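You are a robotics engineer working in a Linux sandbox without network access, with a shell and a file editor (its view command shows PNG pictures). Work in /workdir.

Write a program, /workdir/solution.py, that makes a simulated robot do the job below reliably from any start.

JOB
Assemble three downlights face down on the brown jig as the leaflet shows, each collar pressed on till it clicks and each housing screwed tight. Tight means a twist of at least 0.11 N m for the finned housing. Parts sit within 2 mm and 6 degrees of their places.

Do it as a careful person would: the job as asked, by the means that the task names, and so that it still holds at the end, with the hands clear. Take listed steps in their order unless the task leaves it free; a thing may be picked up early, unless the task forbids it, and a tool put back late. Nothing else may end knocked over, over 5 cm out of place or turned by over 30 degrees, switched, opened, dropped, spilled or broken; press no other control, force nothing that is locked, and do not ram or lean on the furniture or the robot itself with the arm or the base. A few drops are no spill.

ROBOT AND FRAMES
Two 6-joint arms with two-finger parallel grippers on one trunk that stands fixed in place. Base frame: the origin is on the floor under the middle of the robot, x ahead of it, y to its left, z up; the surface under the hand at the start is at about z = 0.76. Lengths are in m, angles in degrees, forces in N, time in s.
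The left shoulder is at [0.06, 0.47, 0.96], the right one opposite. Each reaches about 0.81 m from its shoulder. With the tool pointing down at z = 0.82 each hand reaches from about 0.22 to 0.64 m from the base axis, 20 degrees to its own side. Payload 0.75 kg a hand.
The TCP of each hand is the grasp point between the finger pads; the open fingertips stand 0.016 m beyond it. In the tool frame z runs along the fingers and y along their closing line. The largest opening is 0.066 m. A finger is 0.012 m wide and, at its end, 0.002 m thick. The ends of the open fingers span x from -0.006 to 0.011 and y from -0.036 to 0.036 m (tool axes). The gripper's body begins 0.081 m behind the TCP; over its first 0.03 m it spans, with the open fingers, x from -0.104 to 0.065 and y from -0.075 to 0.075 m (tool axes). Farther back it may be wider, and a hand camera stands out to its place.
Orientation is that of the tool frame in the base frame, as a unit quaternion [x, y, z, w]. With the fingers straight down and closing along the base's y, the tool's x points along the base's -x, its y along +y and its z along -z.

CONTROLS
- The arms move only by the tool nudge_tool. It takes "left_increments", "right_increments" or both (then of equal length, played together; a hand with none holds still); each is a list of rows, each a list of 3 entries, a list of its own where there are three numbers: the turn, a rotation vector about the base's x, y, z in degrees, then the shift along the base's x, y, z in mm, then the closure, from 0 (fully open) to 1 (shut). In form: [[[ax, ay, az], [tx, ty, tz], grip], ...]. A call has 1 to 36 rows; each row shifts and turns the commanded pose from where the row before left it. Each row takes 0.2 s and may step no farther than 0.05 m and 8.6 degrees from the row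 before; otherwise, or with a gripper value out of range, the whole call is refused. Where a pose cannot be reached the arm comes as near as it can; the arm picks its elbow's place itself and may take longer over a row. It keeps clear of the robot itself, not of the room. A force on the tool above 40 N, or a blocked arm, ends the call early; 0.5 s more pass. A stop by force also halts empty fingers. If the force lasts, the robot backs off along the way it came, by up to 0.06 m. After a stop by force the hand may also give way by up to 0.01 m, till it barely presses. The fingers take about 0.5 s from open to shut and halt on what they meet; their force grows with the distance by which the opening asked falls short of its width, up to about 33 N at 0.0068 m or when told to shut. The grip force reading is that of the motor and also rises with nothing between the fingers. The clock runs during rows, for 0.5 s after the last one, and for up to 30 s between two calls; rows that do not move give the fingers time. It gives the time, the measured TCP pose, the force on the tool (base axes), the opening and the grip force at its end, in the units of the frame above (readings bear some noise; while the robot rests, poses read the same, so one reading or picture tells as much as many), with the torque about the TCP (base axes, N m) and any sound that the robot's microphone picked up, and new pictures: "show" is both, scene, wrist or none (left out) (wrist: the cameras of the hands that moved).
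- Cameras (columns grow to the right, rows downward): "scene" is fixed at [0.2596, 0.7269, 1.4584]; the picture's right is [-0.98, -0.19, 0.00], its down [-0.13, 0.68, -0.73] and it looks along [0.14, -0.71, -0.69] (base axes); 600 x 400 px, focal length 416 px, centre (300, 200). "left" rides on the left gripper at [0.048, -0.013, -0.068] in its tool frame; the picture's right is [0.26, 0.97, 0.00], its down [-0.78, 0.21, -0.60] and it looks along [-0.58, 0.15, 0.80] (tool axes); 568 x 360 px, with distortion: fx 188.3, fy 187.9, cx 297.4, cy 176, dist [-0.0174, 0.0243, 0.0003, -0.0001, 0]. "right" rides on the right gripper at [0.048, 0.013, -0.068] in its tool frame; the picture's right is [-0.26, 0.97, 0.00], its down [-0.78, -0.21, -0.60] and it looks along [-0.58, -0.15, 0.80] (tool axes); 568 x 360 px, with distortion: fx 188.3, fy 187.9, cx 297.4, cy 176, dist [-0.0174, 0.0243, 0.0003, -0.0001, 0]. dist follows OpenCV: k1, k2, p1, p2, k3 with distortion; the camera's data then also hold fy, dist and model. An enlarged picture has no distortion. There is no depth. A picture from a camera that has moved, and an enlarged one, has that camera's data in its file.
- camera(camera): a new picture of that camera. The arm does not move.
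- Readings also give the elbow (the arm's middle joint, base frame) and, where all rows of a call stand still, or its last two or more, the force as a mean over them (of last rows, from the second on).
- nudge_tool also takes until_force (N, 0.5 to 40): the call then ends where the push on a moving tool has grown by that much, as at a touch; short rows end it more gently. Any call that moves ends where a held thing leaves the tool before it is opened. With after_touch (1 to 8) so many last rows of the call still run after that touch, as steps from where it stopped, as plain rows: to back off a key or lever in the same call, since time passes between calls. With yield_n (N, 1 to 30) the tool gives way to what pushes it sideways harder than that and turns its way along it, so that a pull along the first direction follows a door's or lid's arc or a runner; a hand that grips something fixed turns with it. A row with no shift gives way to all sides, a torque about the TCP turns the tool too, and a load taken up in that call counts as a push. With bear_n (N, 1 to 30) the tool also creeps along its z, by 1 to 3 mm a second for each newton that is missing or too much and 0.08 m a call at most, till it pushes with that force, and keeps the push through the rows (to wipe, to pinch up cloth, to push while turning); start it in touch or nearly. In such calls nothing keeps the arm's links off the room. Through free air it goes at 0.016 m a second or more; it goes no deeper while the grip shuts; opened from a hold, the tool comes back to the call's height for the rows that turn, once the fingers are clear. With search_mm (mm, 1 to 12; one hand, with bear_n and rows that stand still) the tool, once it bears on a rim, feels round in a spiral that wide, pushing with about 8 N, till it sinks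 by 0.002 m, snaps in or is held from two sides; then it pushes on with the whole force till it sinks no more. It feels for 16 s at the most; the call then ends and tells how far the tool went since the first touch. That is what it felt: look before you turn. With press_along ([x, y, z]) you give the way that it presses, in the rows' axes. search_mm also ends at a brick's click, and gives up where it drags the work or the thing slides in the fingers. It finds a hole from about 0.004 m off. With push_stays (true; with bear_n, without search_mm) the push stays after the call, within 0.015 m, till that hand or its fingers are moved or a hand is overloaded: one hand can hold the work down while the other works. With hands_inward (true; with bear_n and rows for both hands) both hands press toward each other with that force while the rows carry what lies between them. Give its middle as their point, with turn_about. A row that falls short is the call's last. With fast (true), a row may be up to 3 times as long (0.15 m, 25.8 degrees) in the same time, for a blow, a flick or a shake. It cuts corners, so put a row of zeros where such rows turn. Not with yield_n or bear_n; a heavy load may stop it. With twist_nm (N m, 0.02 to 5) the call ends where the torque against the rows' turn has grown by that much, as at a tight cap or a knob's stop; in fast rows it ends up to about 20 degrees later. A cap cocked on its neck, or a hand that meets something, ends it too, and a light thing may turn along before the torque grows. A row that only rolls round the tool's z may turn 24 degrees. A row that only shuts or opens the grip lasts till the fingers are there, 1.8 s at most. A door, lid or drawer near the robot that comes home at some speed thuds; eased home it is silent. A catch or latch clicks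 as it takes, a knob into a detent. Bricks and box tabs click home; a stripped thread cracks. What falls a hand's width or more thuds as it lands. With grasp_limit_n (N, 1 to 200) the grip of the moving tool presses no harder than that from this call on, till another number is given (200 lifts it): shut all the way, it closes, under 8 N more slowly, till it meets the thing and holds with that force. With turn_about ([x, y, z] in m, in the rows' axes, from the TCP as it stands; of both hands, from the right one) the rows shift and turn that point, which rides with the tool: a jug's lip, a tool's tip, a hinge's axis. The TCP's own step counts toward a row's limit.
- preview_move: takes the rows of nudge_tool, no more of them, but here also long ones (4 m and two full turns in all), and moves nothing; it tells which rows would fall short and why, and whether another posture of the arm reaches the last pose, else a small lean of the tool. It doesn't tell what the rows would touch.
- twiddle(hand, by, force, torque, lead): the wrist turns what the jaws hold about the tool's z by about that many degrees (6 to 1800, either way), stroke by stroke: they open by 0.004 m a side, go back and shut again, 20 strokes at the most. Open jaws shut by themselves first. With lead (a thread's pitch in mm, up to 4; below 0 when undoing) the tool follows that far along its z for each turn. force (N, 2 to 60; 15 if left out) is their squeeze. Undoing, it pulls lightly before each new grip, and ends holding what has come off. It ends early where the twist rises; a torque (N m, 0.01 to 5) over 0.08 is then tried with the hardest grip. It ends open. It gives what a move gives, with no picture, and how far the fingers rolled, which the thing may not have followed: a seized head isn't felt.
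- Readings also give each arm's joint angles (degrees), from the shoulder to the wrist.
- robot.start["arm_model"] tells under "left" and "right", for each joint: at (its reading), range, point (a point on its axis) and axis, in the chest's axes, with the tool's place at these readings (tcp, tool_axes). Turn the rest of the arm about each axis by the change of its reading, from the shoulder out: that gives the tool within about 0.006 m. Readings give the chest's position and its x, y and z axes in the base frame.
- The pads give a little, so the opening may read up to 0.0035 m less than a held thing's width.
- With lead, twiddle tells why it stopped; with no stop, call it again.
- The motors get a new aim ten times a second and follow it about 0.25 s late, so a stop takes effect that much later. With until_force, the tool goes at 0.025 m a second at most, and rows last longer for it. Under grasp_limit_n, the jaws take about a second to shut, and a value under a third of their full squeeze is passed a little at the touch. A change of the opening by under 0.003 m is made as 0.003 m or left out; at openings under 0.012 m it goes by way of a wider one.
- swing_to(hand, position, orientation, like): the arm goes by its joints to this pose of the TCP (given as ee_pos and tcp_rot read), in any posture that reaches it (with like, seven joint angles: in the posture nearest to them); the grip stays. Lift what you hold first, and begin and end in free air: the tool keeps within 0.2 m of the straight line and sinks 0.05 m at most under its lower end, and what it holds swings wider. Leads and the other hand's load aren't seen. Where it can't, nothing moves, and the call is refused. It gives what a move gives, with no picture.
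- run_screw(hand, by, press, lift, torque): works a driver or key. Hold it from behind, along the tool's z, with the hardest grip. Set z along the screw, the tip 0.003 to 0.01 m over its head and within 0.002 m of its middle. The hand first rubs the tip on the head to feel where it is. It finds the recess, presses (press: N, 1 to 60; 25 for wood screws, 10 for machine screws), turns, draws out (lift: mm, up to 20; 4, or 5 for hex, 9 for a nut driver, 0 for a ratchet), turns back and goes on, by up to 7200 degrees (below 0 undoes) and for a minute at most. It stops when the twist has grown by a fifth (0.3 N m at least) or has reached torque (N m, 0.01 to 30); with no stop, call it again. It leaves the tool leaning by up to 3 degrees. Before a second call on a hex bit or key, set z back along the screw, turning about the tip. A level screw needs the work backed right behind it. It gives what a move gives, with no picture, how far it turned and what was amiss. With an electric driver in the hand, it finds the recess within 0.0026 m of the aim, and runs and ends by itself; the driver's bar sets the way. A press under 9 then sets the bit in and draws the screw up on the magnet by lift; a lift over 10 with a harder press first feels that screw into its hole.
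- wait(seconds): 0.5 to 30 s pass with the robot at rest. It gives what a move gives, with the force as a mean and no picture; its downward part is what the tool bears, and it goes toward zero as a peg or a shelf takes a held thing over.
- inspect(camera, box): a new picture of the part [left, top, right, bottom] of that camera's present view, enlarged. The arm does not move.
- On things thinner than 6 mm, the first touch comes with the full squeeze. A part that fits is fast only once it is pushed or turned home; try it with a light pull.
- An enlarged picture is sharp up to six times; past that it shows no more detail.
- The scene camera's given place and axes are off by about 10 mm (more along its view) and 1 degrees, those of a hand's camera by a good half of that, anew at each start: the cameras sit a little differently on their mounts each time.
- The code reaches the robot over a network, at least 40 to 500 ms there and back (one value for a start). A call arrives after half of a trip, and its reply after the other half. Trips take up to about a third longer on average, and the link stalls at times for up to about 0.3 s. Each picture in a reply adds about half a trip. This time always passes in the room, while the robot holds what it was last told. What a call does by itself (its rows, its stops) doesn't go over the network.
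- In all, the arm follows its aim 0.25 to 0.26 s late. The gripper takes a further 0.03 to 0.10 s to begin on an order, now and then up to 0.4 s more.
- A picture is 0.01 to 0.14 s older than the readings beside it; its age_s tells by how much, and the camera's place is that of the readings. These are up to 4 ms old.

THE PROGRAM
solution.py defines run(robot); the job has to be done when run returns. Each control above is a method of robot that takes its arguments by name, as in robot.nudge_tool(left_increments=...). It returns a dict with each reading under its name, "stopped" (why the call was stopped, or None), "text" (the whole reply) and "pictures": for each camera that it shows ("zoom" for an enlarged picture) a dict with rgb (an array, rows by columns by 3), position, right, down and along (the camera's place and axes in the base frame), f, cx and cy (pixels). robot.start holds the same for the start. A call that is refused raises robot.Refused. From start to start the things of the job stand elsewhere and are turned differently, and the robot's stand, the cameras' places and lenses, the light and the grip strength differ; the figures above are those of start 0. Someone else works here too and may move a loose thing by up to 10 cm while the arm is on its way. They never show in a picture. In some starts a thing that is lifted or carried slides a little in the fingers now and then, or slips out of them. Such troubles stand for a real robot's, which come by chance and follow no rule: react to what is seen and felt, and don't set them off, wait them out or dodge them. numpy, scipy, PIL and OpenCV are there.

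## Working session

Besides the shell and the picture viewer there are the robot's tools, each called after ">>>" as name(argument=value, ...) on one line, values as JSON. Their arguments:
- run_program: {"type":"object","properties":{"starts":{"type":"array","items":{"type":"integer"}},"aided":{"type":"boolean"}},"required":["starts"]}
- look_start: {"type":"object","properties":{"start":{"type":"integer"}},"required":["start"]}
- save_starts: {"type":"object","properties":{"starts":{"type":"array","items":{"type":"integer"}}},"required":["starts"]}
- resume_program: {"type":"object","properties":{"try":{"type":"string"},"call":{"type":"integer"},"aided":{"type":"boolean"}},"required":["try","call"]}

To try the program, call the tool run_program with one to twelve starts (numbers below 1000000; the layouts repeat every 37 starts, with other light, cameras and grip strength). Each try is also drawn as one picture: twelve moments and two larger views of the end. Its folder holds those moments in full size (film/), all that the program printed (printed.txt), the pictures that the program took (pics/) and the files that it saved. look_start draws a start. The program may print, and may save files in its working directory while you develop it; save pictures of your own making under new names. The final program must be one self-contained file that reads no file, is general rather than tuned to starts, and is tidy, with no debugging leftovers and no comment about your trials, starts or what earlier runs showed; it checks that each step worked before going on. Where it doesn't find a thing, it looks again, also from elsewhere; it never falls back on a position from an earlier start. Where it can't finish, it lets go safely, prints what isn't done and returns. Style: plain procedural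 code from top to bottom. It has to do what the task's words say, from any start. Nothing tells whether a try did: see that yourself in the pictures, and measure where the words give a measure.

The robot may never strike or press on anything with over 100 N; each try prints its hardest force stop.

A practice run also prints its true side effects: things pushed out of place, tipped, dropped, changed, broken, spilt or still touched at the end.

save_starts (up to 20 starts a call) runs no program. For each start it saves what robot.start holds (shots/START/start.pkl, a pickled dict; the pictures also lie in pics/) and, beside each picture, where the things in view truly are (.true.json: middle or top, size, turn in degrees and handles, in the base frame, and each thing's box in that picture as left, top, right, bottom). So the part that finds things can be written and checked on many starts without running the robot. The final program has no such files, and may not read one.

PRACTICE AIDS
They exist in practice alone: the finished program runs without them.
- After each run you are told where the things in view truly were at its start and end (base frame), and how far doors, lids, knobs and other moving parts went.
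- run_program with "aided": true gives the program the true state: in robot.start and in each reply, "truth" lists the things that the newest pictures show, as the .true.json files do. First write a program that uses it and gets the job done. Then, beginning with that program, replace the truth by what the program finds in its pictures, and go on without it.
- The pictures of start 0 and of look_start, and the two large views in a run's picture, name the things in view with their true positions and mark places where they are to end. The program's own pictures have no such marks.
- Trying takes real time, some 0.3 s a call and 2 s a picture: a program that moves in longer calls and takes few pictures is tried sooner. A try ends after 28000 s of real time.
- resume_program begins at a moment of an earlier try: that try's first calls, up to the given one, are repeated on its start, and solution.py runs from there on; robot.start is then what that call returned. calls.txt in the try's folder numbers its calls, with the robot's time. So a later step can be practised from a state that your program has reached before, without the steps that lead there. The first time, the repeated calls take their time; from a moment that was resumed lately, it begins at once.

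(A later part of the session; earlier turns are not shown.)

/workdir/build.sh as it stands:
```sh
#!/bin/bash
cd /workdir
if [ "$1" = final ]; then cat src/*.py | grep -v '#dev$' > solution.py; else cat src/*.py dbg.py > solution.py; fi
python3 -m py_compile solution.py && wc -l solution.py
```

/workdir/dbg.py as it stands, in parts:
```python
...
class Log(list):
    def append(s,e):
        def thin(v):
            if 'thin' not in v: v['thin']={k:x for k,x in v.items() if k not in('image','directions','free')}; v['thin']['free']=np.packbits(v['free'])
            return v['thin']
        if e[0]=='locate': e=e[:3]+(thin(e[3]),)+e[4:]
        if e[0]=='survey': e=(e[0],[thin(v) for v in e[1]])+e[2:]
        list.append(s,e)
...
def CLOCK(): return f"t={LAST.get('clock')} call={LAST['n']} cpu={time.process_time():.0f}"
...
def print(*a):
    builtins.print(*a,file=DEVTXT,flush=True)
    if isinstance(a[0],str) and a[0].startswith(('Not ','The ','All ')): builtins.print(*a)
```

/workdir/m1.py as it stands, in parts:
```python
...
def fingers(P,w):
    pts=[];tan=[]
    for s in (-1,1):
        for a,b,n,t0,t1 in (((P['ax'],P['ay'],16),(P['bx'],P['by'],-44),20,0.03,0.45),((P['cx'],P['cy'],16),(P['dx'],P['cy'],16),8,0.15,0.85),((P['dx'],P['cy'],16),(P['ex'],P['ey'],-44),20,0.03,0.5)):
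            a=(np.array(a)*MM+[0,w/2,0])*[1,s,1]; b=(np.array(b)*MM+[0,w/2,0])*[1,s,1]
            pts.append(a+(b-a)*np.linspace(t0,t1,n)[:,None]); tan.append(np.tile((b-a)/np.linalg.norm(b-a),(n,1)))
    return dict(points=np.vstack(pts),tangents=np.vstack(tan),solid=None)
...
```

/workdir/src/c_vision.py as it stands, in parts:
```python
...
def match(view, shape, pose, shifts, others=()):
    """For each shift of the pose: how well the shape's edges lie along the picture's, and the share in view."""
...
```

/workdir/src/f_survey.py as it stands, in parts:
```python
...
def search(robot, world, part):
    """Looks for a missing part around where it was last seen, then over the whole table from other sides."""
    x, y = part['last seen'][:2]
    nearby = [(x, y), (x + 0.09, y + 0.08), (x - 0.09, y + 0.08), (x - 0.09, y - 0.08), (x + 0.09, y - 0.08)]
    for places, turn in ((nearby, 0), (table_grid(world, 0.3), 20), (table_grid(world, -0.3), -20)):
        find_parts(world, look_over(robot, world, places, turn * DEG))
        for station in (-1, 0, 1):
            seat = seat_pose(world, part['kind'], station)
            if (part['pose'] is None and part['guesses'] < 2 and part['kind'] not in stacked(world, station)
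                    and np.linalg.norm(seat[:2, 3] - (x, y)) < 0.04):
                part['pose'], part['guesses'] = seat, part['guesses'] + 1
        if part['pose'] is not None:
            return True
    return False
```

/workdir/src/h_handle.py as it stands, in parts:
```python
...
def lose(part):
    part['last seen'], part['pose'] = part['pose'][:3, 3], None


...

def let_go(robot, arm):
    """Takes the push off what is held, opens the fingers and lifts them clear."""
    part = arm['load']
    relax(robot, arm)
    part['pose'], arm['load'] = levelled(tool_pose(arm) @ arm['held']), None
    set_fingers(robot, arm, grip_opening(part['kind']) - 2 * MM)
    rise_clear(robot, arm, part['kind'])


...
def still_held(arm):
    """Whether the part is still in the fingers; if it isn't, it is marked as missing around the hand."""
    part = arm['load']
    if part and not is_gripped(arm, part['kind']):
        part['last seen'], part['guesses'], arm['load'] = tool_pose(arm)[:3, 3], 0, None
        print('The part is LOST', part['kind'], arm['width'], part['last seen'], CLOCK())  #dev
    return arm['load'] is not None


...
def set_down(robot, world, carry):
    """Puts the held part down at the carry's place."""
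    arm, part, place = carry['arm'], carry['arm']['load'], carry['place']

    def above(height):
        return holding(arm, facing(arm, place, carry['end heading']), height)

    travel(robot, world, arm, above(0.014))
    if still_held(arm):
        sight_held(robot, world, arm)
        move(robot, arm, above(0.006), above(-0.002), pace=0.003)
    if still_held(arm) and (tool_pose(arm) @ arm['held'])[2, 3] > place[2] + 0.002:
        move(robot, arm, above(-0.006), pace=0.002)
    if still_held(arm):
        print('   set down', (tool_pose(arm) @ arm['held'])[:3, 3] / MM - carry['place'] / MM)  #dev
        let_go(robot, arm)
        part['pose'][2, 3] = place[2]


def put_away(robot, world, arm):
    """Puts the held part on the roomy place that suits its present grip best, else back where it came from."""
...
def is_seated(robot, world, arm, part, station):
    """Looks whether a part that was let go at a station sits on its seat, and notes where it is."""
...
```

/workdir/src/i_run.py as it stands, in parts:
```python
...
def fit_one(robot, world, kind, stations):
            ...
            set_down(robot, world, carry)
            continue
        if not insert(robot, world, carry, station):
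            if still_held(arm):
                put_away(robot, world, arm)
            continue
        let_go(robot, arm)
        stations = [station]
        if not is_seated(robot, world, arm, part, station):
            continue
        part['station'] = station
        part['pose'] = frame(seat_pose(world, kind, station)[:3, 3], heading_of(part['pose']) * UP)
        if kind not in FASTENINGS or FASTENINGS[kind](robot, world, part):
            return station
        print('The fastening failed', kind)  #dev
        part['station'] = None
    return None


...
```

>>> run_program(starts=[20,21,22,23,24,25])

```text
start 20: the program ran to its end; ended at 1402 s after 739 calls; force stops 0; side effects: none; picture: runs/045_start20/film.png
truly, at the start (base frame, m): trim ring middle [0.424, 0.3, 0.766], turned -109.0 degrees; small bowl middle [0.512, 0.399, 0.773], turned 74.0 degrees; spot lens middle [0.32, 0.377, 0.765], turned 16.0 degrees; led module middle [0.609, -0.109, 0.765], turned 130.0 degrees; trim ring middle [0.537, 0.252, 0.766], turned -84.0 degrees; small bowl middle [0.41, 0.404, 0.773], turned -10.0 degrees; spot lens middle [0.419, 0.148, 0.765], turned -75.0 degrees; led module middle [0.601, 0.049, 0.765], turned -150.0 degrees; trim ring middle [0.407, 0.06, 0.766], turned 178.0 degrees; small bowl middle [0.605, 0.15, 0.773], turned 151.0 degrees; spot lens middle [0.297, -0.142, 0.765], turned 87.0 degrees; led module middle [0.541, -0.331, 0.765], turned -119.0 degrees; small collar middle [0.395, -0.06, 0.771], turned 166.0 degrees; finned housing middle [0.329, -0.416, 0.791], turned 3.0 degrees; small collar middle [0.597, -0.263, 0.771], turned -3.0 degrees; finned housing middle [0.467, -0.401, 0.791], turned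 16.0 degrees
truly, at the end (base frame, m): trim ring middle [0.52, -0.025, 0.778], turned -89.0 degrees; small bowl middle [0.52, 0.09, 0.788], turned 46.0 degrees; spot lens middle [0.52, -0.025, 0.804], turned -32.0 degrees; led module middle [0.521, -0.025, 0.817], turned 110.0 degrees; trim ring middle [0.521, 0.09, 0.778], turned -90.0 degrees; small bowl middle [0.52, -0.14, 0.788], turned -81.0 degrees; spot lens middle [0.52, 0.09, 0.804], turned -72.0 degrees; led module middle [0.519, -0.14, 0.817], turned -159.0 degrees; trim ring middle [0.52, -0.14, 0.778], turned 91.0 degrees; small collar middle [0.52, -0.14, 0.805], turned 156.0 degrees; finned housing middle [0.52, -0.14, 0.806], turned -147.0 degrees; small collar middle [0.52, -0.025, 0.805], turned 23.0 degrees; finned housing middle [0.521, 0.09, 0.806], turned -95.0 degrees; small collar middle [0.52, 0.09, 0.805], turned -94.0 degrees; finned housing middle [0.52, -0.025, 0.806], turned -37.0 degrees
All three downlights are assembled.

start 21: the program ran to its end; ended at 1373 s after 713 calls; force stops 0; side effects: none; picture: runs/045_start21/film.png
truly, at the start (base frame, m): trim ring middle [0.573, 0.176, 0.766], turned -17.0 degrees; small bowl middle [0.386, 0.413, 0.773], turned 32.0 degrees; led module middle [0.298, -0.458, 0.765], turned 27.0 degrees; trim ring middle [0.377, 0.147, 0.766], turned -96.0 degrees; small bowl middle [0.638, 0.356, 0.773], turned -24.0 degrees; led module middle [0.34, -0.048, 0.765], turned 0.0 degrees; trim ring middle [0.511, 0.305, 0.766], turned -172.0 degrees; small bowl middle [0.467, 0.389, 0.773], turned 10.0 degrees; spot lens middle [0.38, -0.105, 0.765], turned 122.0 degrees; led module middle [0.425, -0.276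, 0.765], turned 50.0 degrees; small collar middle [0.297, -0.335, 0.771], turned -111.0 degrees; finned housing middle [0.35, -0.227, 0.791], turned 24.0 degrees; small collar middle [0.448, -0.339, 0.771], turned 24.0 degrees; finned housing middle [0.426, -0.425, 0.791], turned -145.0 degrees; small collar middle [0.528, -0.319, 0.771], turned 10.0 degrees; finned housing middle [0.645, -0.377, 0.791], turned 130.0 degrees
truly, at the end (base frame, m): trim ring middle [0.52, -0.075, 0.778], turned -89.0 degrees; small bowl middle [0.52, -0.075, 0.788], turned -30.0 degrees; trim ring middle [0.521, 0.04, 0.778], turned -90.0 degrees; small bowl middle [0.52, 0.04, 0.788], turned -56.0 degrees; led module middle [0.52, -0.075, 0.817], turned -12.0 degrees; trim ring middle [0.52, -0.191, 0.778], turned 90.0 degrees; led module middle [0.519, -0.19, 0.817], turned 48.0 degrees; small collar middle [0.52, 0.04, 0.805], turned 6.0 degrees; finned housing middle [0.521, 0.04, 0.806], turned -117.0 degrees; small collar middle [0.52, -0.19, 0.805], turned 32.0 degrees; finned housing middle [0.52, -0.191, 0.806], turned 55.0 degrees; finned housing middle [0.52, -0.075, 0.806], turned -19.0 degrees; wide downlight housing middle [0.709, 0.522, 0.777], turned -90.0 degrees
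All three downlights are assembled.

start 22: the program ran to its end; ended at 1405 s after 726 calls; force stops 0; side effects: none; picture: runs/045_start22/film.png
truly, at the start (base frame, m): trim ring middle [0.304, 0.281, 0.766], turned -103.0 degrees; small bowl middle [0.448, 0.485, 0.773], turned 99.0 degrees; spot lens middle [0.281, -0.234, 0.765], turned 144.0 degrees; led module middle [0.562, -0.123, 0.765], turned -156.0 degrees; trim ring middle [0.404, 0.253, 0.766], turned -91.0 degrees; small bowl middle [0.485, 0.374, 0.773], turned -25.0 degrees; led module middle [0.331, -0.096, 0.765], turned -116.0 degrees; trim ring middle [0.318, 0.054, 0.766], turned 151.0 degrees; small bowl middle [0.577, 0.235, 0.773], turned 175.0 degrees; led module middle [0.647, -0.205, 0.765], turned -167.0 degrees; small collar middle [0.383, -0.259, 0.771], turned -89.0 degrees; finned housing middle [0.29, -0.35, 0.791], turned -43.0 degrees; small collar middle [0.72, -0.233, 0.771], turned -22.0 degrees; finned housing middle [0.415, -0.353, 0.791], turned -81.0 degrees; small collar middle [0.5, -0.304, 0.771], turned -107.0 degrees; finned housing middle [0.536, -0.374, 0.791], turned -91.0 degrees
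truly, at the end (base frame, m): trim ring middle [0.47, -0.025, 0.778], turned -90.0 degrees; small bowl middle [0.47, -0.14, 0.788], turned -5.0 degrees; spot lens middle [0.469, -0.14, 0.804], turned 131.0 degrees; trim ring middle [0.471, 0.09, 0.778], turned -90.0 degrees; led module middle [0.47, -0.139, 0.817], turned -141.0 degrees; trim ring middle [0.47, -0.14, 0.778], turned 90.0 degrees; small bowl middle [0.47, -0.025, 0.788], turned 143.0 degrees; small collar middle [0.47, -0.14, 0.805], turned -82.0 degrees; finned housing middle [0.471, 0.09, 0.806], turned -154.0 degrees; finned housing middle [0.47, -0.14, 0.806], turned 120.0 degrees; small collar middle [0.47, -0.025, 0.805], turned -39.0 degrees; finned housing middle [0.47, -0.025, 0.806], turned 129.0 degrees; wide downlight housing middle [0.659, 0.572, 0.777], turned -90.0 degrees
All three downlights are assembled.

start 23: the program ran to its end; ended at 1649 s after 741 calls; force stops 0; side effects: none; picture: runs/045_start23/film.png
truly, at the start (base frame, m): trim ring middle [0.336, 0.193, 0.766], turned 116.0 degrees; small bowl middle [0.334, 0.33, 0.773], turned 23.0 degrees; led module middle [0.38, 0.053, 0.765], turned -127.0 degrees; trim ring middle [0.442, 0.204, 0.766], turned -88.0 degrees; small bowl middle [0.38, 0.422, 0.773], turned 3.0 degrees; spot lens middle [0.401, -0.095, 0.765], turned 28.0 degrees; led module middle [0.681, -0.253, 0.765], turned -22.0 degrees; trim ring middle [0.553, 0.214, 0.766], turned 46.0 degrees; small bowl middle [0.709, 0.34, 0.773], turned 123.0 degrees; led module middle [0.403, -0.172, 0.765], turned -140.0 degrees; small collar middle [0.313, -0.241, 0.771], turned 166.0 degrees; finned housing middle [0.367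, -0.477, 0.791], turned 49.0 degrees; small collar middle [0.622, -0.238, 0.771], turned -112.0 degrees; finned housing middle [0.511, -0.454, 0.791], turned -63.0 degrees; small collar middle [0.603, -0.159, 0.771], turned 115.0 degrees; finned housing middle [0.584, -0.327, 0.791], turned 16.0 degrees
truly, at the end (base frame, m): trim ring middle [0.52, -0.189, 0.778], turned 91.0 degrees; small bowl middle [0.52, -0.19, 0.788], turned -37.0 degrees; led module middle [0.52, -0.075, 0.817], turned -143.0 degrees; trim ring middle [0.52, 0.039, 0.778], turned -89.0 degrees; small bowl middle [0.52, 0.04, 0.788], turned 30.0 degrees; spot lens middle [0.52, -0.19, 0.804], turned 8.0 degrees; trim ring middle [0.52, -0.075, 0.778], turned -90.0 degrees; small bowl middle [0.52, -0.075, 0.788], turned 59.0 degrees; led module middle [0.52, -0.189, 0.817], turned -149.0 degrees; small collar middle [0.52, -0.19, 0.805], turned 157.0 degrees; finned housing middle [0.52, 0.039, 0.806], turned -50.0 degrees; finned housing middle [0.52, -0.075, 0.806], turned 157.0 degrees; finned housing middle [0.52, -0.189, 0.806], turned -143.0 degrees; wide downlight housing middle [0.709, 0.522, 0.777], turned -90.0 degrees
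All three downlights are assembled.

start 24: the program ran to its end; ended at 1256 s after 657 calls; force stops 0; side effects: none; picture: runs/045_start24/film.png
truly, at the start (base frame, m): trim ring middle [0.285, 0.156, 0.766], turned -100.0 degrees; small bowl middle [0.345, -0.004, 0.773], turned 76.0 degrees; spot lens middle [0.238, -0.08, 0.765], turned 80.0 degrees; led module middle [0.342, -0.275, 0.765], turned 28.0 degrees; trim ring middle [0.398, 0.132, 0.766], turned -31.0 degrees; small bowl middle [0.417, 0.301, 0.773], turned 78.0 degrees; led module middle [0.375, -0.482, 0.765], turned -101.0 degrees; trim ring middle [0.528, 0.09, 0.766], turned 97.0 degrees; small bowl middle [0.256, 0.055, 0.773], turned 150.0 degrees; led module middle [0.325, -0.179, 0.765], turned 60.0 degrees; small collar middle [0.65, -0.286, 0.771], turned 40.0 degrees; finned housing middle [0.282, -0.525, 0.791], turned 28.0 degrees; small collar middle [0.761, -0.226, 0.771], turned 67.0 degrees; finned housing middle [0.364, -0.365, 0.791], turned 36.0 degrees; small collar middle [0.583, -0.255, 0.771], turned -14.0 degrees; finned housing middle [0.515, -0.507, 0.791], turned 136.0 degrees
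truly, at the end (base frame, m): trim ring middle [0.47, -0.24, 0.778], turned -89.0 degrees; small bowl middle [0.47, -0.24, 0.788], turned 45.0 degrees; spot lens middle [0.47, -0.24, 0.804], turned 47.0 degrees; led module middle [0.469, -0.125, 0.817], turned 36.0 degrees; trim ring middle [0.47, -0.125, 0.778], turned -89.0 degrees; small bowl middle [0.47, -0.01, 0.788], turned 109.0 degrees; trim ring middle [0.47, -0.011, 0.778], turned 90.0 degrees; small bowl middle [0.47, -0.125, 0.788], turned 118.0 degrees; led module middle [0.47, -0.241, 0.817], turned 40.0 degrees; finned housing middle [0.47, -0.24, 0.806], turned -97.0 degrees; finned housing middle [0.47, -0.011, 0.806], turned -53.0 degrees; finned housing middle [0.47, -0.125, 0.806], turned 7.0 degrees; wide downlight housing middle [0.659, 0.472, 0.777], turned -90.0 degrees; LED test bulb middle [0.567, 0.699, 0.69], turned 0.0 degrees
All three downlights are assembled.

start 25: the program ran to its end; ended at 1154 s after 643 calls; force stops 0; side effects: none; picture: runs/045_start25/film.png
truly, at the start (base frame, m): trim ring middle [0.552, 0.305, 0.766], turned 88.0 degrees; small bowl middle [0.393, 0.278, 0.773], turned -179.0 degrees; spot lens middle [0.244, -0.198, 0.765], turned 154.0 degrees; led module middle [0.388, -0.26, 0.765], turned -44.0 degrees; trim ring middle [0.394, 0.109, 0.766], turned 157.0 degrees; small bowl middle [0.319, -0.133, 0.773], turned -169.0 degrees; led module middle [0.266, -0.293, 0.765], turned -173.0 degrees; trim ring middle [0.511, 0.161, 0.766], turned -90.0 degrees; small bowl middle [0.401, 0.362, 0.773], turned 79.0 degrees; led module middle [0.645, -0.535, 0.765], turned 70.0 degrees; small collar middle [0.304, -0.215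, 0.771], turned -60.0 degrees; finned housing middle [0.293, -0.424, 0.791], turned 87.0 degrees; small collar middle [0.531, -0.445, 0.771], turned 29.0 degrees; finned housing middle [0.442, -0.45, 0.791], turned -55.0 degrees; small collar middle [0.637, -0.344, 0.771], turned -161.0 degrees; finned housing middle [0.438, -0.354, 0.791], turned 69.0 degrees
truly, at the end (base frame, m): trim ring middle [0.47, -0.011, 0.778], turned 91.0 degrees; small bowl middle [0.47, -0.01, 0.788], turned 123.0 degrees; led module middle [0.47, -0.241, 0.817], turned -15.0 degrees; trim ring middle [0.47, -0.125, 0.778], turned 90.0 degrees; small bowl middle [0.47, -0.24, 0.788], turned 172.0 degrees; trim ring middle [0.47, -0.24, 0.778], turned -90.0 degrees; small bowl middle [0.47, -0.125, 0.788], turned 5.0 degrees; small collar middle [0.47, -0.24, 0.805], turned -78.0 degrees; finned housing middle [0.47, -0.24, 0.806], turned -82.0 degrees; small collar middle [0.47, -0.125, 0.805], turned 55.0 degrees; finned housing middle [0.47, -0.011, 0.806], turned 136.0 degrees; finned housing middle [0.47, -0.125, 0.806], turned -91.0 degrees; wide downlight housing middle [0.659, 0.472, 0.777], turned -90.0 degrees
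All three downlights are assembled.
```

```bash
cd /workdir; ls runs/045_start20 runs/045_start20/pics | head -20; head -c 1500 runs/045_start20/calls.txt; echo; grep -c . runs/045_start20/calls.txt; for d in runs/045_*; do echo $d $(grep -c bear_n $d/calls.txt) $(grep -c -i -E 'snap|click' $d/calls.txt) $(grep -c -i 'thud' $d/calls.txt); done
```

```text
runs/045_start20:
calls.txt
film
film.png
pics
printed.txt
solution.py

runs/045_start20/pics:
000_left.json
000_left.png
000_right.json
000_right.png
000_scene.json
000_scene.png
006_zoom.json
006_zoom.png
009_zoom.json
009_zoom.png
011_zoom.json
1 0.9 s swing_to
2 1.7 s swing_to
3 5.2 s nudge_tool
4 8.0 s nudge_tool
5 8.1 s inspect
6 10.8 s nudge_tool
7 10.9 s inspect
8 13.9 s nudge_tool
9 14.0 s inspect
10 18.3 s nudge_tool
11 18.5 s inspect
12 21.0 s nudge_tool
13 21.2 s inspect
14 25.1 s nudge_tool
15 25.2 s inspect
16 28.1 s nudge_tool
17 28.2 s inspect
18 31.2 s nudge_tool
19 31.4 s inspect
20 34.2 s nudge_tool
21 34.4 s inspect
22 37.6 s nudge_tool
23 37.7 s inspect
24 42.2 s nudge_tool
25 45.7 s nudge_tool
26 45.8 s inspect
27 48.4 s nudge_tool
28 48.6 s inspect
29 51.6 s nudge_tool
30 51.7 s inspect
31 56.2 s nudge_tool
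32 56.3 s inspect
33 59.0 s nudge_tool
34 59.1 s inspect
35 63.0 s nudge_tool
36 63.1 s inspect
37 66.2 s nudge_tool
38 66.4 s inspect
39 69.5 s nudge_tool
40 69.6 s inspect
41 72.3 s nudge_tool
42 72.6 s inspect
43 75.9 s nudge_tool
44 76.0 s inspect
45 80.3 s nudge_tool
46 80.5 s inspect
47 82.4 s nudge_tool
48 82.5 s inspect
49 84.7 s nudge_tool
50 84.8 s inspect
51 86.9 s nudge_tool
52 87.1 s inspect
53 89.4 s nudge_tool
54 89.5 s inspect
55 91.7 s nudge_tool
56 91.8 s inspect
57 94.0 s nudge_tool
58 94.1 s inspect
59 96.0 s nudge_tool
60 96.2 s inspect
61 98.5 s nudge_tool
62 98.7 s inspect
63 100.6 s nudge_tool
64 100.8 s inspect
65 102.7 s nudge_tool
66 102.9 s inspect
67 105.0 s nudge_tool
68 105.2 s inspect
69 108.5 s nudge_tool
70 111.8 s nudge_tool
71 111.9 s inspect
72 114.0 s nudge_tool
73 114.2 s inspect
74 116.2 s nudge_tool
75 116.3 s inspect
76 118.2 s nudge_tool
77 118.4 s in
739
runs/045_start20 0 0 0
runs/045_start21 0 0 0
runs/045_start22 0 0 0
runs/045_start23 0 0 0
runs/045_start24 0 0 0
runs/045_start25 0 0 0
```

View /workdir/runs/045_start24/film.png

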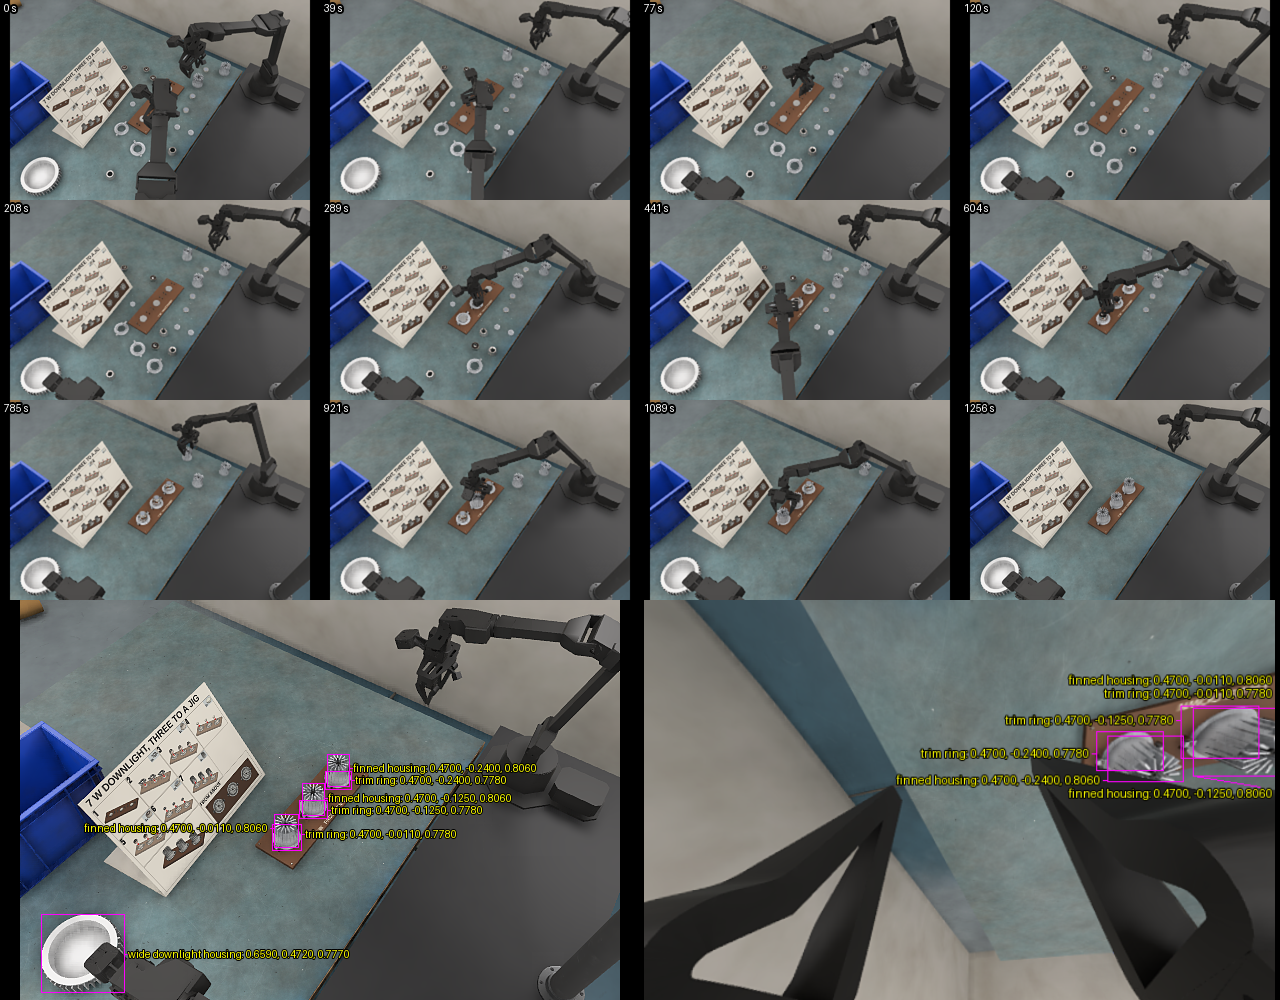

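```bash
cd /workdir; grep -E 'stroke|STOPPED|tight|HEARD' runs/044_start76/dev.txt | cut -c1-150 | sed -n 1,32p; python3 - <<'E'
import re,glob,numpy as np
A=[]
for f in sorted(glob.glob('runs/04[124]_*/dev.txt')+glob.glob('runs/03[89]_*/dev.txt')):
    rows=[]
    for l in open(f):
        m=re.match(r'   stroke (-?\d+) (-?\d+) (\S+) \[(.*?)\]',l)
        if m: rows.append((int(m[1]),float(m[4].split()[2])))
        if l.startswith('   tight'):
            free=np.median([r[1] for r in rows[:-3]])
            A.append((rows[-2][1]-free,rows[-1][1]-free,rows[-1][0],free)); rows=[]
A=np.array(A); print(len(A)); print(np.percentile(A,[0,5,50,95,100],axis=0).round(2))
E
```

```text
   HEARD heard: snap
   HEARD heard: snap
   HEARD heard: snap
   strokes right 21.0 110.0 119.99999999999999
   stroke 119 0 0.0527 [0.27, -0.08, 0.08] [-6.9, -9.2, 0.5] rin(470,-26,12-25,t0,y89) bow(470,-25,15-41,t0) col(470,-25,34-57,t0) hou(470,-26,18-81,t
   stroke 120 119 0.0529 [0.24, -0.07, 0.07] [-5.9, -9.6, -0.3] rin(470,-26,12-26,t0,y89) bow(470,-25,15-41,t0) col(470,-25,34-57,t0) hou(470,-26,18-8
   stroke 120 239 0.0529 [0.2, 0.0, 0.09] [-6.3, -8.6, 1.0] rin(470,-26,12-26,t1,y89) bow(470,-25,15-42,t1) col(470,-25,34-58,t1) hou(470,-26,17-80,t1
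   stroke 120 359 0.0527 [0.23, -0.05, 0.06] [-5.9, -9.7, 0.1] rin(470,-26,12-25,t0,y89) bow(470,-25,15-41,t0) col(470,-25,34-57,t0) hou(470,-26,17-79
   stroke 120 479 0.0527 [0.16, 0.02, 0.01] [-4.3, -6.4, 0.1] rin(470,-26,12-26,t0,y89) bow(470,-25,15-41,t0) col(470,-25,34-57,t0) hou(470,-25,17-79,
   stroke 120 599 0.0529 [0.33, -0.18, 0.07] [-6.4, -8.6, 0.2] rin(470,-26,12-26,t1,y89) bow(470,-25,15-42,t1) col(470,-25,34-58,t1) hou(470,-25,16-79
   stroke 120 719 0.0527 [0.24, -0.01, 0.08] [-6.8, -9.9, 0.1] rin(470,-26,12-26,t0,y89) bow(470,-26,15-41,t0) col(470,-25,34-57,t0) hou(470,-26,15-78
   STOPPED stopped in row 17 (right hand): the torque grew by the amount asked; the commanded pose is now the measured one
   stroke 67 838 0.0524 [-0.17, 0.09, 0.01] [1.9, 2.4, 0.0] rin(469,-25,12-26,t1,y90) bow(469,-25,15-42,t1) col(469,-25,34-58,t1) hou(469,-25,15-78,t1
   STOPPED stopped in row 3 (right hand): the torque grew by the amount asked; the commanded pose is now the measured one
   stroke 1 905 0.0529 [-0.01, -0.15, 0.0] [-8.9, -7.7, -0.3] rin(470,-25,15-29,t0,y91) bow(470,-25,18-45,t0) col(470,-25,37-61,t0) hou(470,-25,18-81,
   tight True 906
   strokes left 0.0 20.0 119.99999999999999
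   stroke 120 0 0.0531 [-0.02, -0.1, 0.05] [5.7, -4.9, -3.6] rin(470,90,12-26,t1,y-91) bow(470,90,15-42,t1) len(471,90,39-50,t1) col(470,90,34-58,t1) 
   stroke 120 120 0.0533 [0.13, 0.11, 0.03] [11.2, -10.7, -2.8] rin(470,91,12-26,t0,y-91) bow(470,91,15-41,t0) len(470,90,39-49,t0) col(470,91,34-57,t
   stroke 120 240 0.0529 [0.08, 0.09, 0.06] [11.9, -11.1, 0.0] rin(470,90,12-26,t0,y-91) bow(470,90,15-41,t0) len(470,90,39-49,t0) col(470,90,34-57,t0
   stroke 120 360 0.0533 [0.16, 0.11, 0.03] [11.0, -9.7, 0.0] rin(470,90,12-25,t0,y-91) bow(470,90,15-41,t0) len(470,90,39-49,t0) col(470,91,34-57,t0)
   stroke 120 480 0.0533 [-0.11, -0.15, 0.03] [4.5, -3.9, -1.5] rin(470,90,12-26,t0,y-91) bow(470,90,15-42,t0) len(470,90,39-49,t0) col(470,90,34-58,t
   stroke 120 600 0.0529 [0.1, 0.12, 0.02] [11.3, -10.0, -2.4] rin(470,90,12-26,t1,y-91) bow(470,90,15-42,t1) len(470,90,39-49,t1) col(470,91,34-58,t1
   stroke 120 720 0.0533 [0.13, 0.12, 0.03] [10.8, -8.8, -2.8] rin(470,90,12-26,t0,y-91) bow(470,90,15-42,t0) len(470,90,39-49,t0) col(470,90,34-58,t0
   STOPPED stopped in row 15 (left hand): the torque grew by the amount asked; the commanded pose is now the measured one
   stroke 63 840 0.0533 [0.18, 0.15, 0.06] [4.8, -5.2, 1.7] rin(470,90,12-25,t0,y-91) bow(470,90,15-41,t0) len(470,89,38-49,t0) hou(470,90,15-77,t0,y-
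   STOPPED stopped in row 3 (left hand): the torque grew by the amount asked; the commanded pose is now the measured one
   stroke 2 903 0.0533 [0.1, 0.05, -0.18] [6.9, -5.5, 1.3] rin(470,90,12-26,t0,y-89) bow(470,90,15-41,t0) len(471,89,39-49,t0) hou(470,90,15-78,t0,y-1
   tight True 904
   strokes right 0.0 100.0 119.99999999999999
   stroke 120 0 0.0531 [0.01, 0.08, 0.05] [7.8, 5.8, -3.0] rin(470,-139,12-25,t0,y-91) bow(470,-140,15-41,t0) len(469,-139,38-49,t0) col(470,-140,34-5
   stroke 120 120 0.0529 [0.1, -0.06, 0.03] [4.3, 4.4, 0.8] rin(470,-139,12-25,t0,y-91) bow(470,-140,15-41,t0) len(469,-139,39-49,t0) col(470,-140,34-
90
[[-0.33 -0.38  0.    0.  ]
 [-0.21 -0.28  1.    0.02]
 [-0.06 -0.11  2.    0.06]
 [ 0.03 -0.02  6.    0.13]
 [ 0.06  0.05  8.    0.16]]
```

```bash
cd /workdir; grep -E 'touch|press|HEARD' runs/041_start51/dev.txt | cut -c1-150; for f in runs/03[89]_*/dev.txt runs/04[124]_*/dev.txt; do grep -E 'touch|press|HEARD' $f | awk '{printf "%s", substr($1,1,1)}'; echo -n ' '; done; echo; cat runs/03[6789]_*/dev.txt runs/04[01234]_*/dev.txt | grep HEARD | sort | uniq -c
```

```text
   touch [ 1.04 -0.09 -0.13] right 0.0
   HEARD heard: snap
   press 20 [ 2.37  0.72 -0.41] [-4.3, -4.2, 21.4]
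   touch [1.35 1.54 0.74] right 14.999999999999998
   press 20 [ 8.04  8.94 -0.77] [0.6, 0.3, 20.6]
   touch [ 0.03 -0.01 -1.51] right 14.999999999999998
   HEARD heard: snap
   press 24 [ 6.92  7.86 -0.46] [-2.4, -3.1, 25.3]
   touch [ 0.74 -0.36  0.45] left 8.0
   HEARD heard: snap
   press 20 [ 3.23 -2.51 -0.26] [-4.0, 4.4, 21.6]
tHptHptHp tHptHptHp tHptHptHp tHptHptHp tHptHptHp tHptHptHp tHptHptHp tHptHptHp tHptHptHp tHptHptHp tHptHptHp tHptHptHp tHptHptHp tHptHptHp tHptHptHp tHptHptHp tHptHptHp tHptptHptHp tHptHptHp tHptHptHp tHptHptHp tHptHptHp tHptHptHp tHptHptHp tHptHptHp tHptHptHp tHptHptHp tHptHptHp tHptHptHp tHptHptHp 
    120    HEARD heard: snap
```

```bash
cd /workdir; python3 - <<'E'
def sub(p,a,b):
    s=open(p).read(); assert s.count(a)==1,(p,a,s.count(a)); open(p,'w').write(s.replace(a,b))
sub('src/h_handle.py',"""        print('The part is LOST', part['kind'], arm['width'], part['last seen'], CLOCK())  #dev
""","""        print(f'The {part["kind"]} has slipped out of the fingers.')
        print('   lost at', arm['width'], part['last seen'], CLOCK())  #dev
""")
sub('src/h_handle.py',"""    else:
        let_go(robot, arm)
    lose(part)
""","""    else:
        print(f'The grip on the {kind} has missed.')
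        let_go(robot, arm)
    lose(part)
""")
sub('src/f_survey.py',"""    x, y = part['last seen'][:2]
""","""    print(f'The {part["kind"]} is missing and is looked for.')
    x, y = part['last seen'][:2]
""")
sub('src/i_run.py',"""            if still_held(arm):
                put_away(robot, world, arm)
            continue
""","""            if still_held(arm):
                print(f'The {kind} does not go onto its seat and is put down for a new grip.')
                put_away(robot, world, arm)
            continue
""")
sub('src/i_run.py',"""        if not is_seated(robot, world, arm, part, station):
            continue
""","""        if not is_seated(robot, world, arm, part, station):
            print(f'The {kind} does not sit right and is fitted anew.')
            continue
""")
sub('src/i_run.py',"""        print('The fastening failed', kind)  #dev
""","""        print(f'The {kind} could not be fastened and is fitted anew.')
""")
E
./build.sh final; awk 'length>120' solution.py | wc -l; grep -n 'print(' solution.py; cp solution.py old/final_b.py; rm -rf old/src_046; cp -r src old/src_046
```

```text
1547 solution.py
0
858:    print(f'The {part["kind"]} is missing and is looked for.')
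1179:        print(f'The grip on the {kind} has missed.')
1190:        print(f'The {part["kind"]} has slipped out of the fingers.')
1477:                print(f'The {kind} does not go onto its seat and is put down for a new grip.')
1483:            print(f'The {kind} does not sit right and is fitted anew.')
1489:        print(f'The {kind} could not be fastened and is fitted anew.')
1532:            print(f'Not done: {missing} of 3 of the kind "{kind}" not fitted.')
1534:        print('All three downlights are assembled.')
1546:            print('The work was broken off:', repr(error))
```

>>> run_program(starts=[26,27,28,29,30,31])

```text
start 26: the program ran to its end; ended at 1198 s after 657 calls; force stops 0; side effects: none; picture: runs/046_start26/film.png
truly, at the start (base frame, m): trim ring middle [0.357, 0.244, 0.766], turned -10.0 degrees; small bowl middle [0.267, 0.084, 0.773], turned 168.0 degrees; led module middle [0.347, -0.037, 0.765], turned -157.0 degrees; trim ring middle [0.404, 0.106, 0.766], turned 108.0 degrees; small bowl middle [0.456, 0.394, 0.773], turned 4.0 degrees; led module middle [0.358, -0.133, 0.765], turned -163.0 degrees; trim ring middle [0.521, 0.265, 0.766], turned -158.0 degrees; small bowl middle [0.364, 0.339, 0.773], turned -9.0 degrees; led module middle [0.596, -0.232, 0.765], turned 159.0 degrees; small collar middle [0.283, -0.054, 0.771], turned -72.0 degrees; finned housing middle [0.358, -0.261, 0.791], turned 86.0 degrees; small collar middle [0.401, -0.406, 0.771], turned 162.0 degrees; finned housing middle [0.402, -0.506, 0.791], turned 136.0 degrees; small collar middle [0.666, -0.262, 0.771], turned -126.0 degrees; finned housing middle [0.542, -0.492, 0.791], turned -130.0 degrees
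truly, at the end (base frame, m): trim ring middle [0.47, -0.125, 0.778], turned -89.0 degrees; small bowl middle [0.47, -0.125, 0.788], turned 138.0 degrees; led module middle [0.471, -0.24, 0.817], turned 165.0 degrees; trim ring middle [0.47, -0.01, 0.778], turned 90.0 degrees; led module middle [0.471, -0.125, 0.817], turned -175.0 degrees; trim ring middle [0.47, -0.24, 0.778], turned 91.0 degrees; small bowl middle [0.47, -0.24, 0.788], turned -95.0 degrees; small collar middle [0.47, -0.24, 0.805], turned -109.0 degrees; finned housing middle [0.47, -0.01, 0.806], turned -54.0 degrees; finned housing middle [0.47, -0.24, 0.806], turned -4.0 degrees; finned housing middle [0.47, -0.125, 0.806], turned 90.0 degrees; wide downlight housing middle [0.659, 0.472, 0.777], turned -90.0 degrees
All three downlights are assembled.

start 27: the program ran to its end; ended at 1369 s after 711 calls; force stops 0; side effects: none; picture: runs/046_start27/film.png
truly, at the start (base frame, m): trim ring middle [0.289, 0.208, 0.766], turned 59.0 degrees; small bowl middle [0.274, 0.488, 0.773], turned -38.0 degrees; led module middle [0.368, -0.068, 0.765], turned 9.0 degrees; trim ring middle [0.41, 0.25, 0.766], turned -94.0 degrees; small bowl middle [0.4, 0.388, 0.773], turned 17.0 degrees; led module middle [0.356, -0.22, 0.765], turned 153.0 degrees; trim ring middle [0.511, 0.261, 0.766], turned -2.0 degrees; small bowl middle [0.526, 0.44, 0.773], turned -111.0 degrees; led module middle [0.27, -0.337, 0.765], turned -177.0 degrees; small collar middle [0.348, -0.149, 0.771], turned -164.0 degrees; finned housing middle [0.375, -0.374, 0.791], turned 107.0 degrees; small collar middle [0.559, -0.148, 0.771], turned -3.0 degrees; finned housing middle [0.551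, -0.257, 0.791], turned 102.0 degrees; small collar middle [0.622, -0.388, 0.771], turned 80.0 degrees; finned housing middle [0.517, -0.408, 0.791], turned 149.0 degrees
truly, at the end (base frame, m): trim ring middle [0.469, -0.025, 0.778], turned 90.0 degrees; small bowl middle [0.47, -0.025, 0.788], turned -160.0 degrees; led module middle [0.47, -0.024, 0.817], turned 4.0 degrees; trim ring middle [0.47, 0.09, 0.778], turned -90.0 degrees; small bowl middle [0.47, 0.09, 0.788], turned -14.0 degrees; led module middle [0.47, -0.139, 0.817], turned 152.0 degrees; trim ring middle [0.47, -0.139, 0.778], turned -89.0 degrees; led module middle [0.47, 0.091, 0.817], turned -130.0 degrees; small collar middle [0.47, -0.14, 0.805], turned -174.0 degrees; finned housing middle [0.47, 0.09, 0.806], turned -13.0 degrees; finned housing middle [0.47, -0.139, 0.806], turned -57.0 degrees; small collar middle [0.47, -0.025, 0.805], turned 119.0 degrees; finned housing middle [0.469, -0.025, 0.806], turned 9.0 degrees; wide downlight housing middle [0.659, 0.572, 0.777], turned -90.0 degrees
All three downlights are assembled.

start 28: the program ran to its end; ended at 1622 s after 735 calls; force stops 0; side effects: none; picture: runs/046_start28/film.png
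truly, at the start (base frame, m): trim ring middle [0.326, 0.275, 0.766], turned -122.0 degrees; small bowl middle [0.252, 0.397, 0.773], turned -98.0 degrees; spot lens middle [0.279, -0.103, 0.765], turned -84.0 degrees; led module middle [0.286, -0.039, 0.765], turned 111.0 degrees; trim ring middle [0.364, 0.135, 0.766], turned -118.0 degrees; small bowl middle [0.422, 0.417, 0.773], turned 159.0 degrees; led module middle [0.281, -0.308, 0.765], turned 40.0 degrees; trim ring middle [0.508, 0.181, 0.766], turned -3.0 degrees; small bowl middle [0.639, 0.395, 0.773], turned 171.0 degrees; spot lens middle [0.248, -0.165, 0.765], turned 171.0 degrees; led module middle [0.448, -0.297, 0.765], turned -162.0 degrees; small collar middle [0.315, -0.218, 0.771], turned 139.0 degrees; finned housing middle [0.647, -0.364, 0.791], turned -179.0 degrees; small collar middle [0.354, -0.099, 0.771], turned -25.0 degrees; finned housing middle [0.353, -0.379, 0.791], turned 16.0 degrees; small collar middle [0.641, -0.263, 0.771], turned 26.0 degrees
truly, at the end (base frame, m): trim ring middle [0.469, -0.075, 0.778], turned -90.0 degrees; small bowl middle [0.47, -0.075, 0.788], turned -171.0 degrees; spot lens middle [0.47, -0.19, 0.804], turned -106.0 degrees; led module middle [0.47, -0.19, 0.817], turned 88.0 degrees; trim ring middle [0.47, 0.04, 0.778], turned -89.0 degrees; small bowl middle [0.47, -0.19, 0.788], turned 84.0 degrees; led module middle [0.47, 0.039, 0.817], turned 69.0 degrees; trim ring middle [0.47, -0.191, 0.778], turned -89.0 degrees; led module middle [0.469, -0.075, 0.817], turned -156.0 degrees; small collar middle [0.47, -0.075, 0.805], turned 126.0 degrees; finned housing middle [0.47, -0.191, 0.806], turned 31.0 degrees; small collar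 middle [0.47, -0.19, 0.805], turned -38.0 degrees; finned housing middle [0.47, 0.04, 0.806], turned -114.0 degrees; finned housing middle [0.469, -0.075, 0.806], turned 117.0 degrees; wide downlight housing middle [0.659, 0.522, 0.777], turned -90.0 degrees
The ring is missing and is looked for.
All three downlights are assembled.

start 29: the program ran to its end; ended at 1529 s after 692 calls; force stops 0; side effects: none; picture: runs/046_start29/film.png
truly, at the start (base frame, m): trim ring middle [0.333, 0.143, 0.766], turned -3.0 degrees; small bowl middle [0.335, 0.228, 0.773], turned 179.0 degrees; led module middle [0.353, -0.183, 0.765], turned 161.0 degrees; trim ring middle [0.545, 0.091, 0.766], turned 60.0 degrees; small bowl middle [0.362, 0.367, 0.773], turned 169.0 degrees; led module middle [0.63, -0.222, 0.765], turned -8.0 degrees; trim ring middle [0.424, 0.27, 0.766], turned 70.0 degrees; small bowl middle [0.581, 0.265, 0.773], turned 49.0 degrees; led module middle [0.337, -0.289, 0.765], turned 133.0 degrees; small collar middle [0.402, -0.275, 0.771], turned 151.0 degrees; finned housing middle [0.377, -0.443, 0.791], turned 129.0 degrees; small collar middle [0.445, -0.354, 0.771], turned -173.0 degrees; finned housing middle [0.565, -0.367, 0.791], turned 0.0 degrees; small collar middle [0.634, -0.457, 0.771], turned -47.0 degrees; finned housing middle [0.656, -0.358, 0.791], turned -120.0 degrees
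truly, at the end (base frame, m): trim ring middle [0.52, -0.24, 0.778], turned -90.0 degrees; small bowl middle [0.52, -0.125, 0.788], turned 136.0 degrees; led module middle [0.521, -0.125, 0.817], turned 159.0 degrees; trim ring middle [0.52, -0.01, 0.778], turned 90.0 degrees; small bowl middle [0.52, -0.24, 0.788], turned 92.0 degrees; trim ring middle [0.52, -0.126, 0.778], turned 91.0 degrees; small bowl middle [0.52, -0.01, 0.788], turned 48.0 degrees; led module middle [0.52, -0.241, 0.817], turned 123.0 degrees; small collar middle [0.52, -0.24, 0.805], turned 143.0 degrees; finned housing middle [0.52, -0.24, 0.806], turned -31.0 degrees; small collar middle [0.52, -0.01, 0.805], turned -95.0 degrees; finned housing middle [0.52, -0.126, 0.806], turned -150.0 degrees; finned housing middle [0.52, -0.01, 0.806], turned 90.0 degrees; wide downlight housing middle [0.709, 0.472, 0.777], turned -90.0 degrees
All three downlights are assembled.

start 30: the program ran to its end; ended at 1500 s after 695 calls; force stops 0; side effects: none; picture: runs/046_start30/film.png
truly, at the start (base frame, m): trim ring middle [0.343, -0.043, 0.766], turned -103.0 degrees; small bowl middle [0.273, 0.358, 0.773], turned -113.0 degrees; spot lens middle [0.306, -0.149, 0.765], turned 138.0 degrees; led module middle [0.368, -0.151, 0.765], turned 0.0 degrees; trim ring middle [0.369, 0.195, 0.766], turned -96.0 degrees; small bowl middle [0.247, 0.132, 0.773], turned 71.0 degrees; led module middle [0.274, -0.274, 0.765], turned 158.0 degrees; trim ring middle [0.561, 0.226, 0.766], turned 23.0 degrees; small bowl middle [0.369, 0.318, 0.773], turned -20.0 degrees; spot lens middle [0.348, -0.214, 0.765], turned 137.0 degrees; led module middle [0.576, -0.118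, 0.765], turned 150.0 degrees; small collar middle [0.239, -0.096, 0.771], turned 81.0 degrees; finned housing middle [0.514, -0.498, 0.791], turned 119.0 degrees; small collar middle [0.746, -0.322, 0.771], turned 17.0 degrees; finned housing middle [0.424, -0.451, 0.791], turned -73.0 degrees; small collar middle [0.469, -0.315, 0.771], turned 47.0 degrees
truly, at the end (base frame, m): trim ring middle [0.47, -0.19, 0.778], turned -89.0 degrees; small bowl middle [0.47, -0.075, 0.788], turned -175.0 degrees; spot lens middle [0.469, -0.075, 0.804], turned 126.0 degrees; led module middle [0.47, -0.191, 0.817], turned -17.0 degrees; trim ring middle [0.47, 0.04, 0.778], turned -90.0 degrees; small bowl middle [0.47, 0.04, 0.788], turned 82.0 degrees; trim ring middle [0.47, -0.075, 0.778], turned -89.0 degrees; small bowl middle [0.47, -0.19, 0.788], turned -85.0 degrees; spot lens middle [0.47, -0.19, 0.804], turned 131.0 degrees; small collar middle [0.47, -0.075, 0.805], turned 54.0 degrees; finned housing middle [0.47, -0.075, 0.806], turned -20.0 degrees; small collar middle [0.47, 0.04, 0.805], turned 65.0 degrees; finned housing middle [0.47, 0.04, 0.806], turned 172.0 degrees; small collar middle [0.47, -0.19, 0.805], turned 47.0 degrees; finned housing middle [0.47, -0.19, 0.806], turned 134.0 degrees; wide downlight housing middle [0.659, 0.522, 0.777], turned -90.0 degrees
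The housing has slipped out of the fingers.
The housing is missing and is looked for.
All three downlights are assembled.

start 31: the program ran to its end; ended at 1207 s after 659 calls; force stops 1, the hardest at 40 N; side effects: none; picture: runs/046_start31/film.png
truly, at the start (base frame, m): trim ring middle [0.297, 0.186, 0.766], turned -158.0 degrees; small bowl middle [0.331, 0.398, 0.773], turned -43.0 degrees; led module middle [0.561, 0.021, 0.765], turned 51.0 degrees; trim ring middle [0.414, 0.209, 0.766], turned -106.0 degrees; small bowl middle [0.381, 0.321, 0.773], turned -173.0 degrees; spot lens middle [0.25, -0.066, 0.765], turned 168.0 degrees; led module middle [0.257, -0.457, 0.765], turned -18.0 degrees; trim ring middle [0.533, 0.174, 0.766], turned -70.0 degrees; small bowl middle [0.546, 0.332, 0.773], turned -18.0 degrees; led module middle [0.295, -0.319, 0.765], turned -153.0 degrees; small collar middle [0.267, -0.212, 0.771], turned 163.0 degrees; finned housing middle [0.27, -0.529, 0.791], turned 14.0 degrees; small collar middle [0.349, -0.141, 0.771], turned 72.0 degrees; finned housing middle [0.405, -0.42, 0.791], turned 92.0 degrees; small collar middle [0.686, -0.321, 0.771], turned -43.0 degrees; finned housing middle [0.494, -0.508, 0.791], turned 34.0 degrees
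truly, at the end (base frame, m): trim ring middle [0.47, -0.124, 0.778], turned 91.0 degrees; small bowl middle [0.47, -0.125, 0.788], turned -117.0 degrees; led module middle [0.47, -0.01, 0.817], turned 40.0 degrees; trim ring middle [0.47, -0.24, 0.778], turned -90.0 degrees; small bowl middle [0.47, -0.24, 0.788], turned 115.0 degrees; spot lens middle [0.47, -0.125, 0.804], turned 144.0 degrees; trim ring middle [0.47, -0.01, 0.778], turned -89.0 degrees; small bowl middle [0.47, -0.01, 0.788], turned -75.0 degrees; led module middle [0.471, -0.124, 0.817], turned -146.0 degrees; small collar middle [0.47, -0.125, 0.805], turned 148.0 degrees; finned housing middle [0.47, -0.24, 0.806], turned -126.0 degrees; small collar middle [0.47, -0.24, 0.805], turned 49.0 degrees; finned housing middle [0.47, -0.124, 0.806], turned -58.0 degrees; finned housing middle [0.47, -0.01, 0.806], turned -96.0 degrees; wide downlight housing middle [0.659, 0.472, 0.777], turned -90.0 degrees
All three downlights are assembled.
```

```bash
cd /workdir; grep -v -E '^[0-9]+ [0-9.]+ s (nudge_tool|inspect|swing_to)$' runs/046_start31/calls.txt | head -20; ls runs/046_start31/film; cat runs/046_start31/printed.txt
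```

```text
00_0s.png
01_41s.png
02_78s.png
03_118s.png
04_208s.png
05_295s.png
06_413s.png
07_573s.png
08_790s.png
09_926s.png
10_1084s.png
11_1207s.png
All three downlights are assembled.
```

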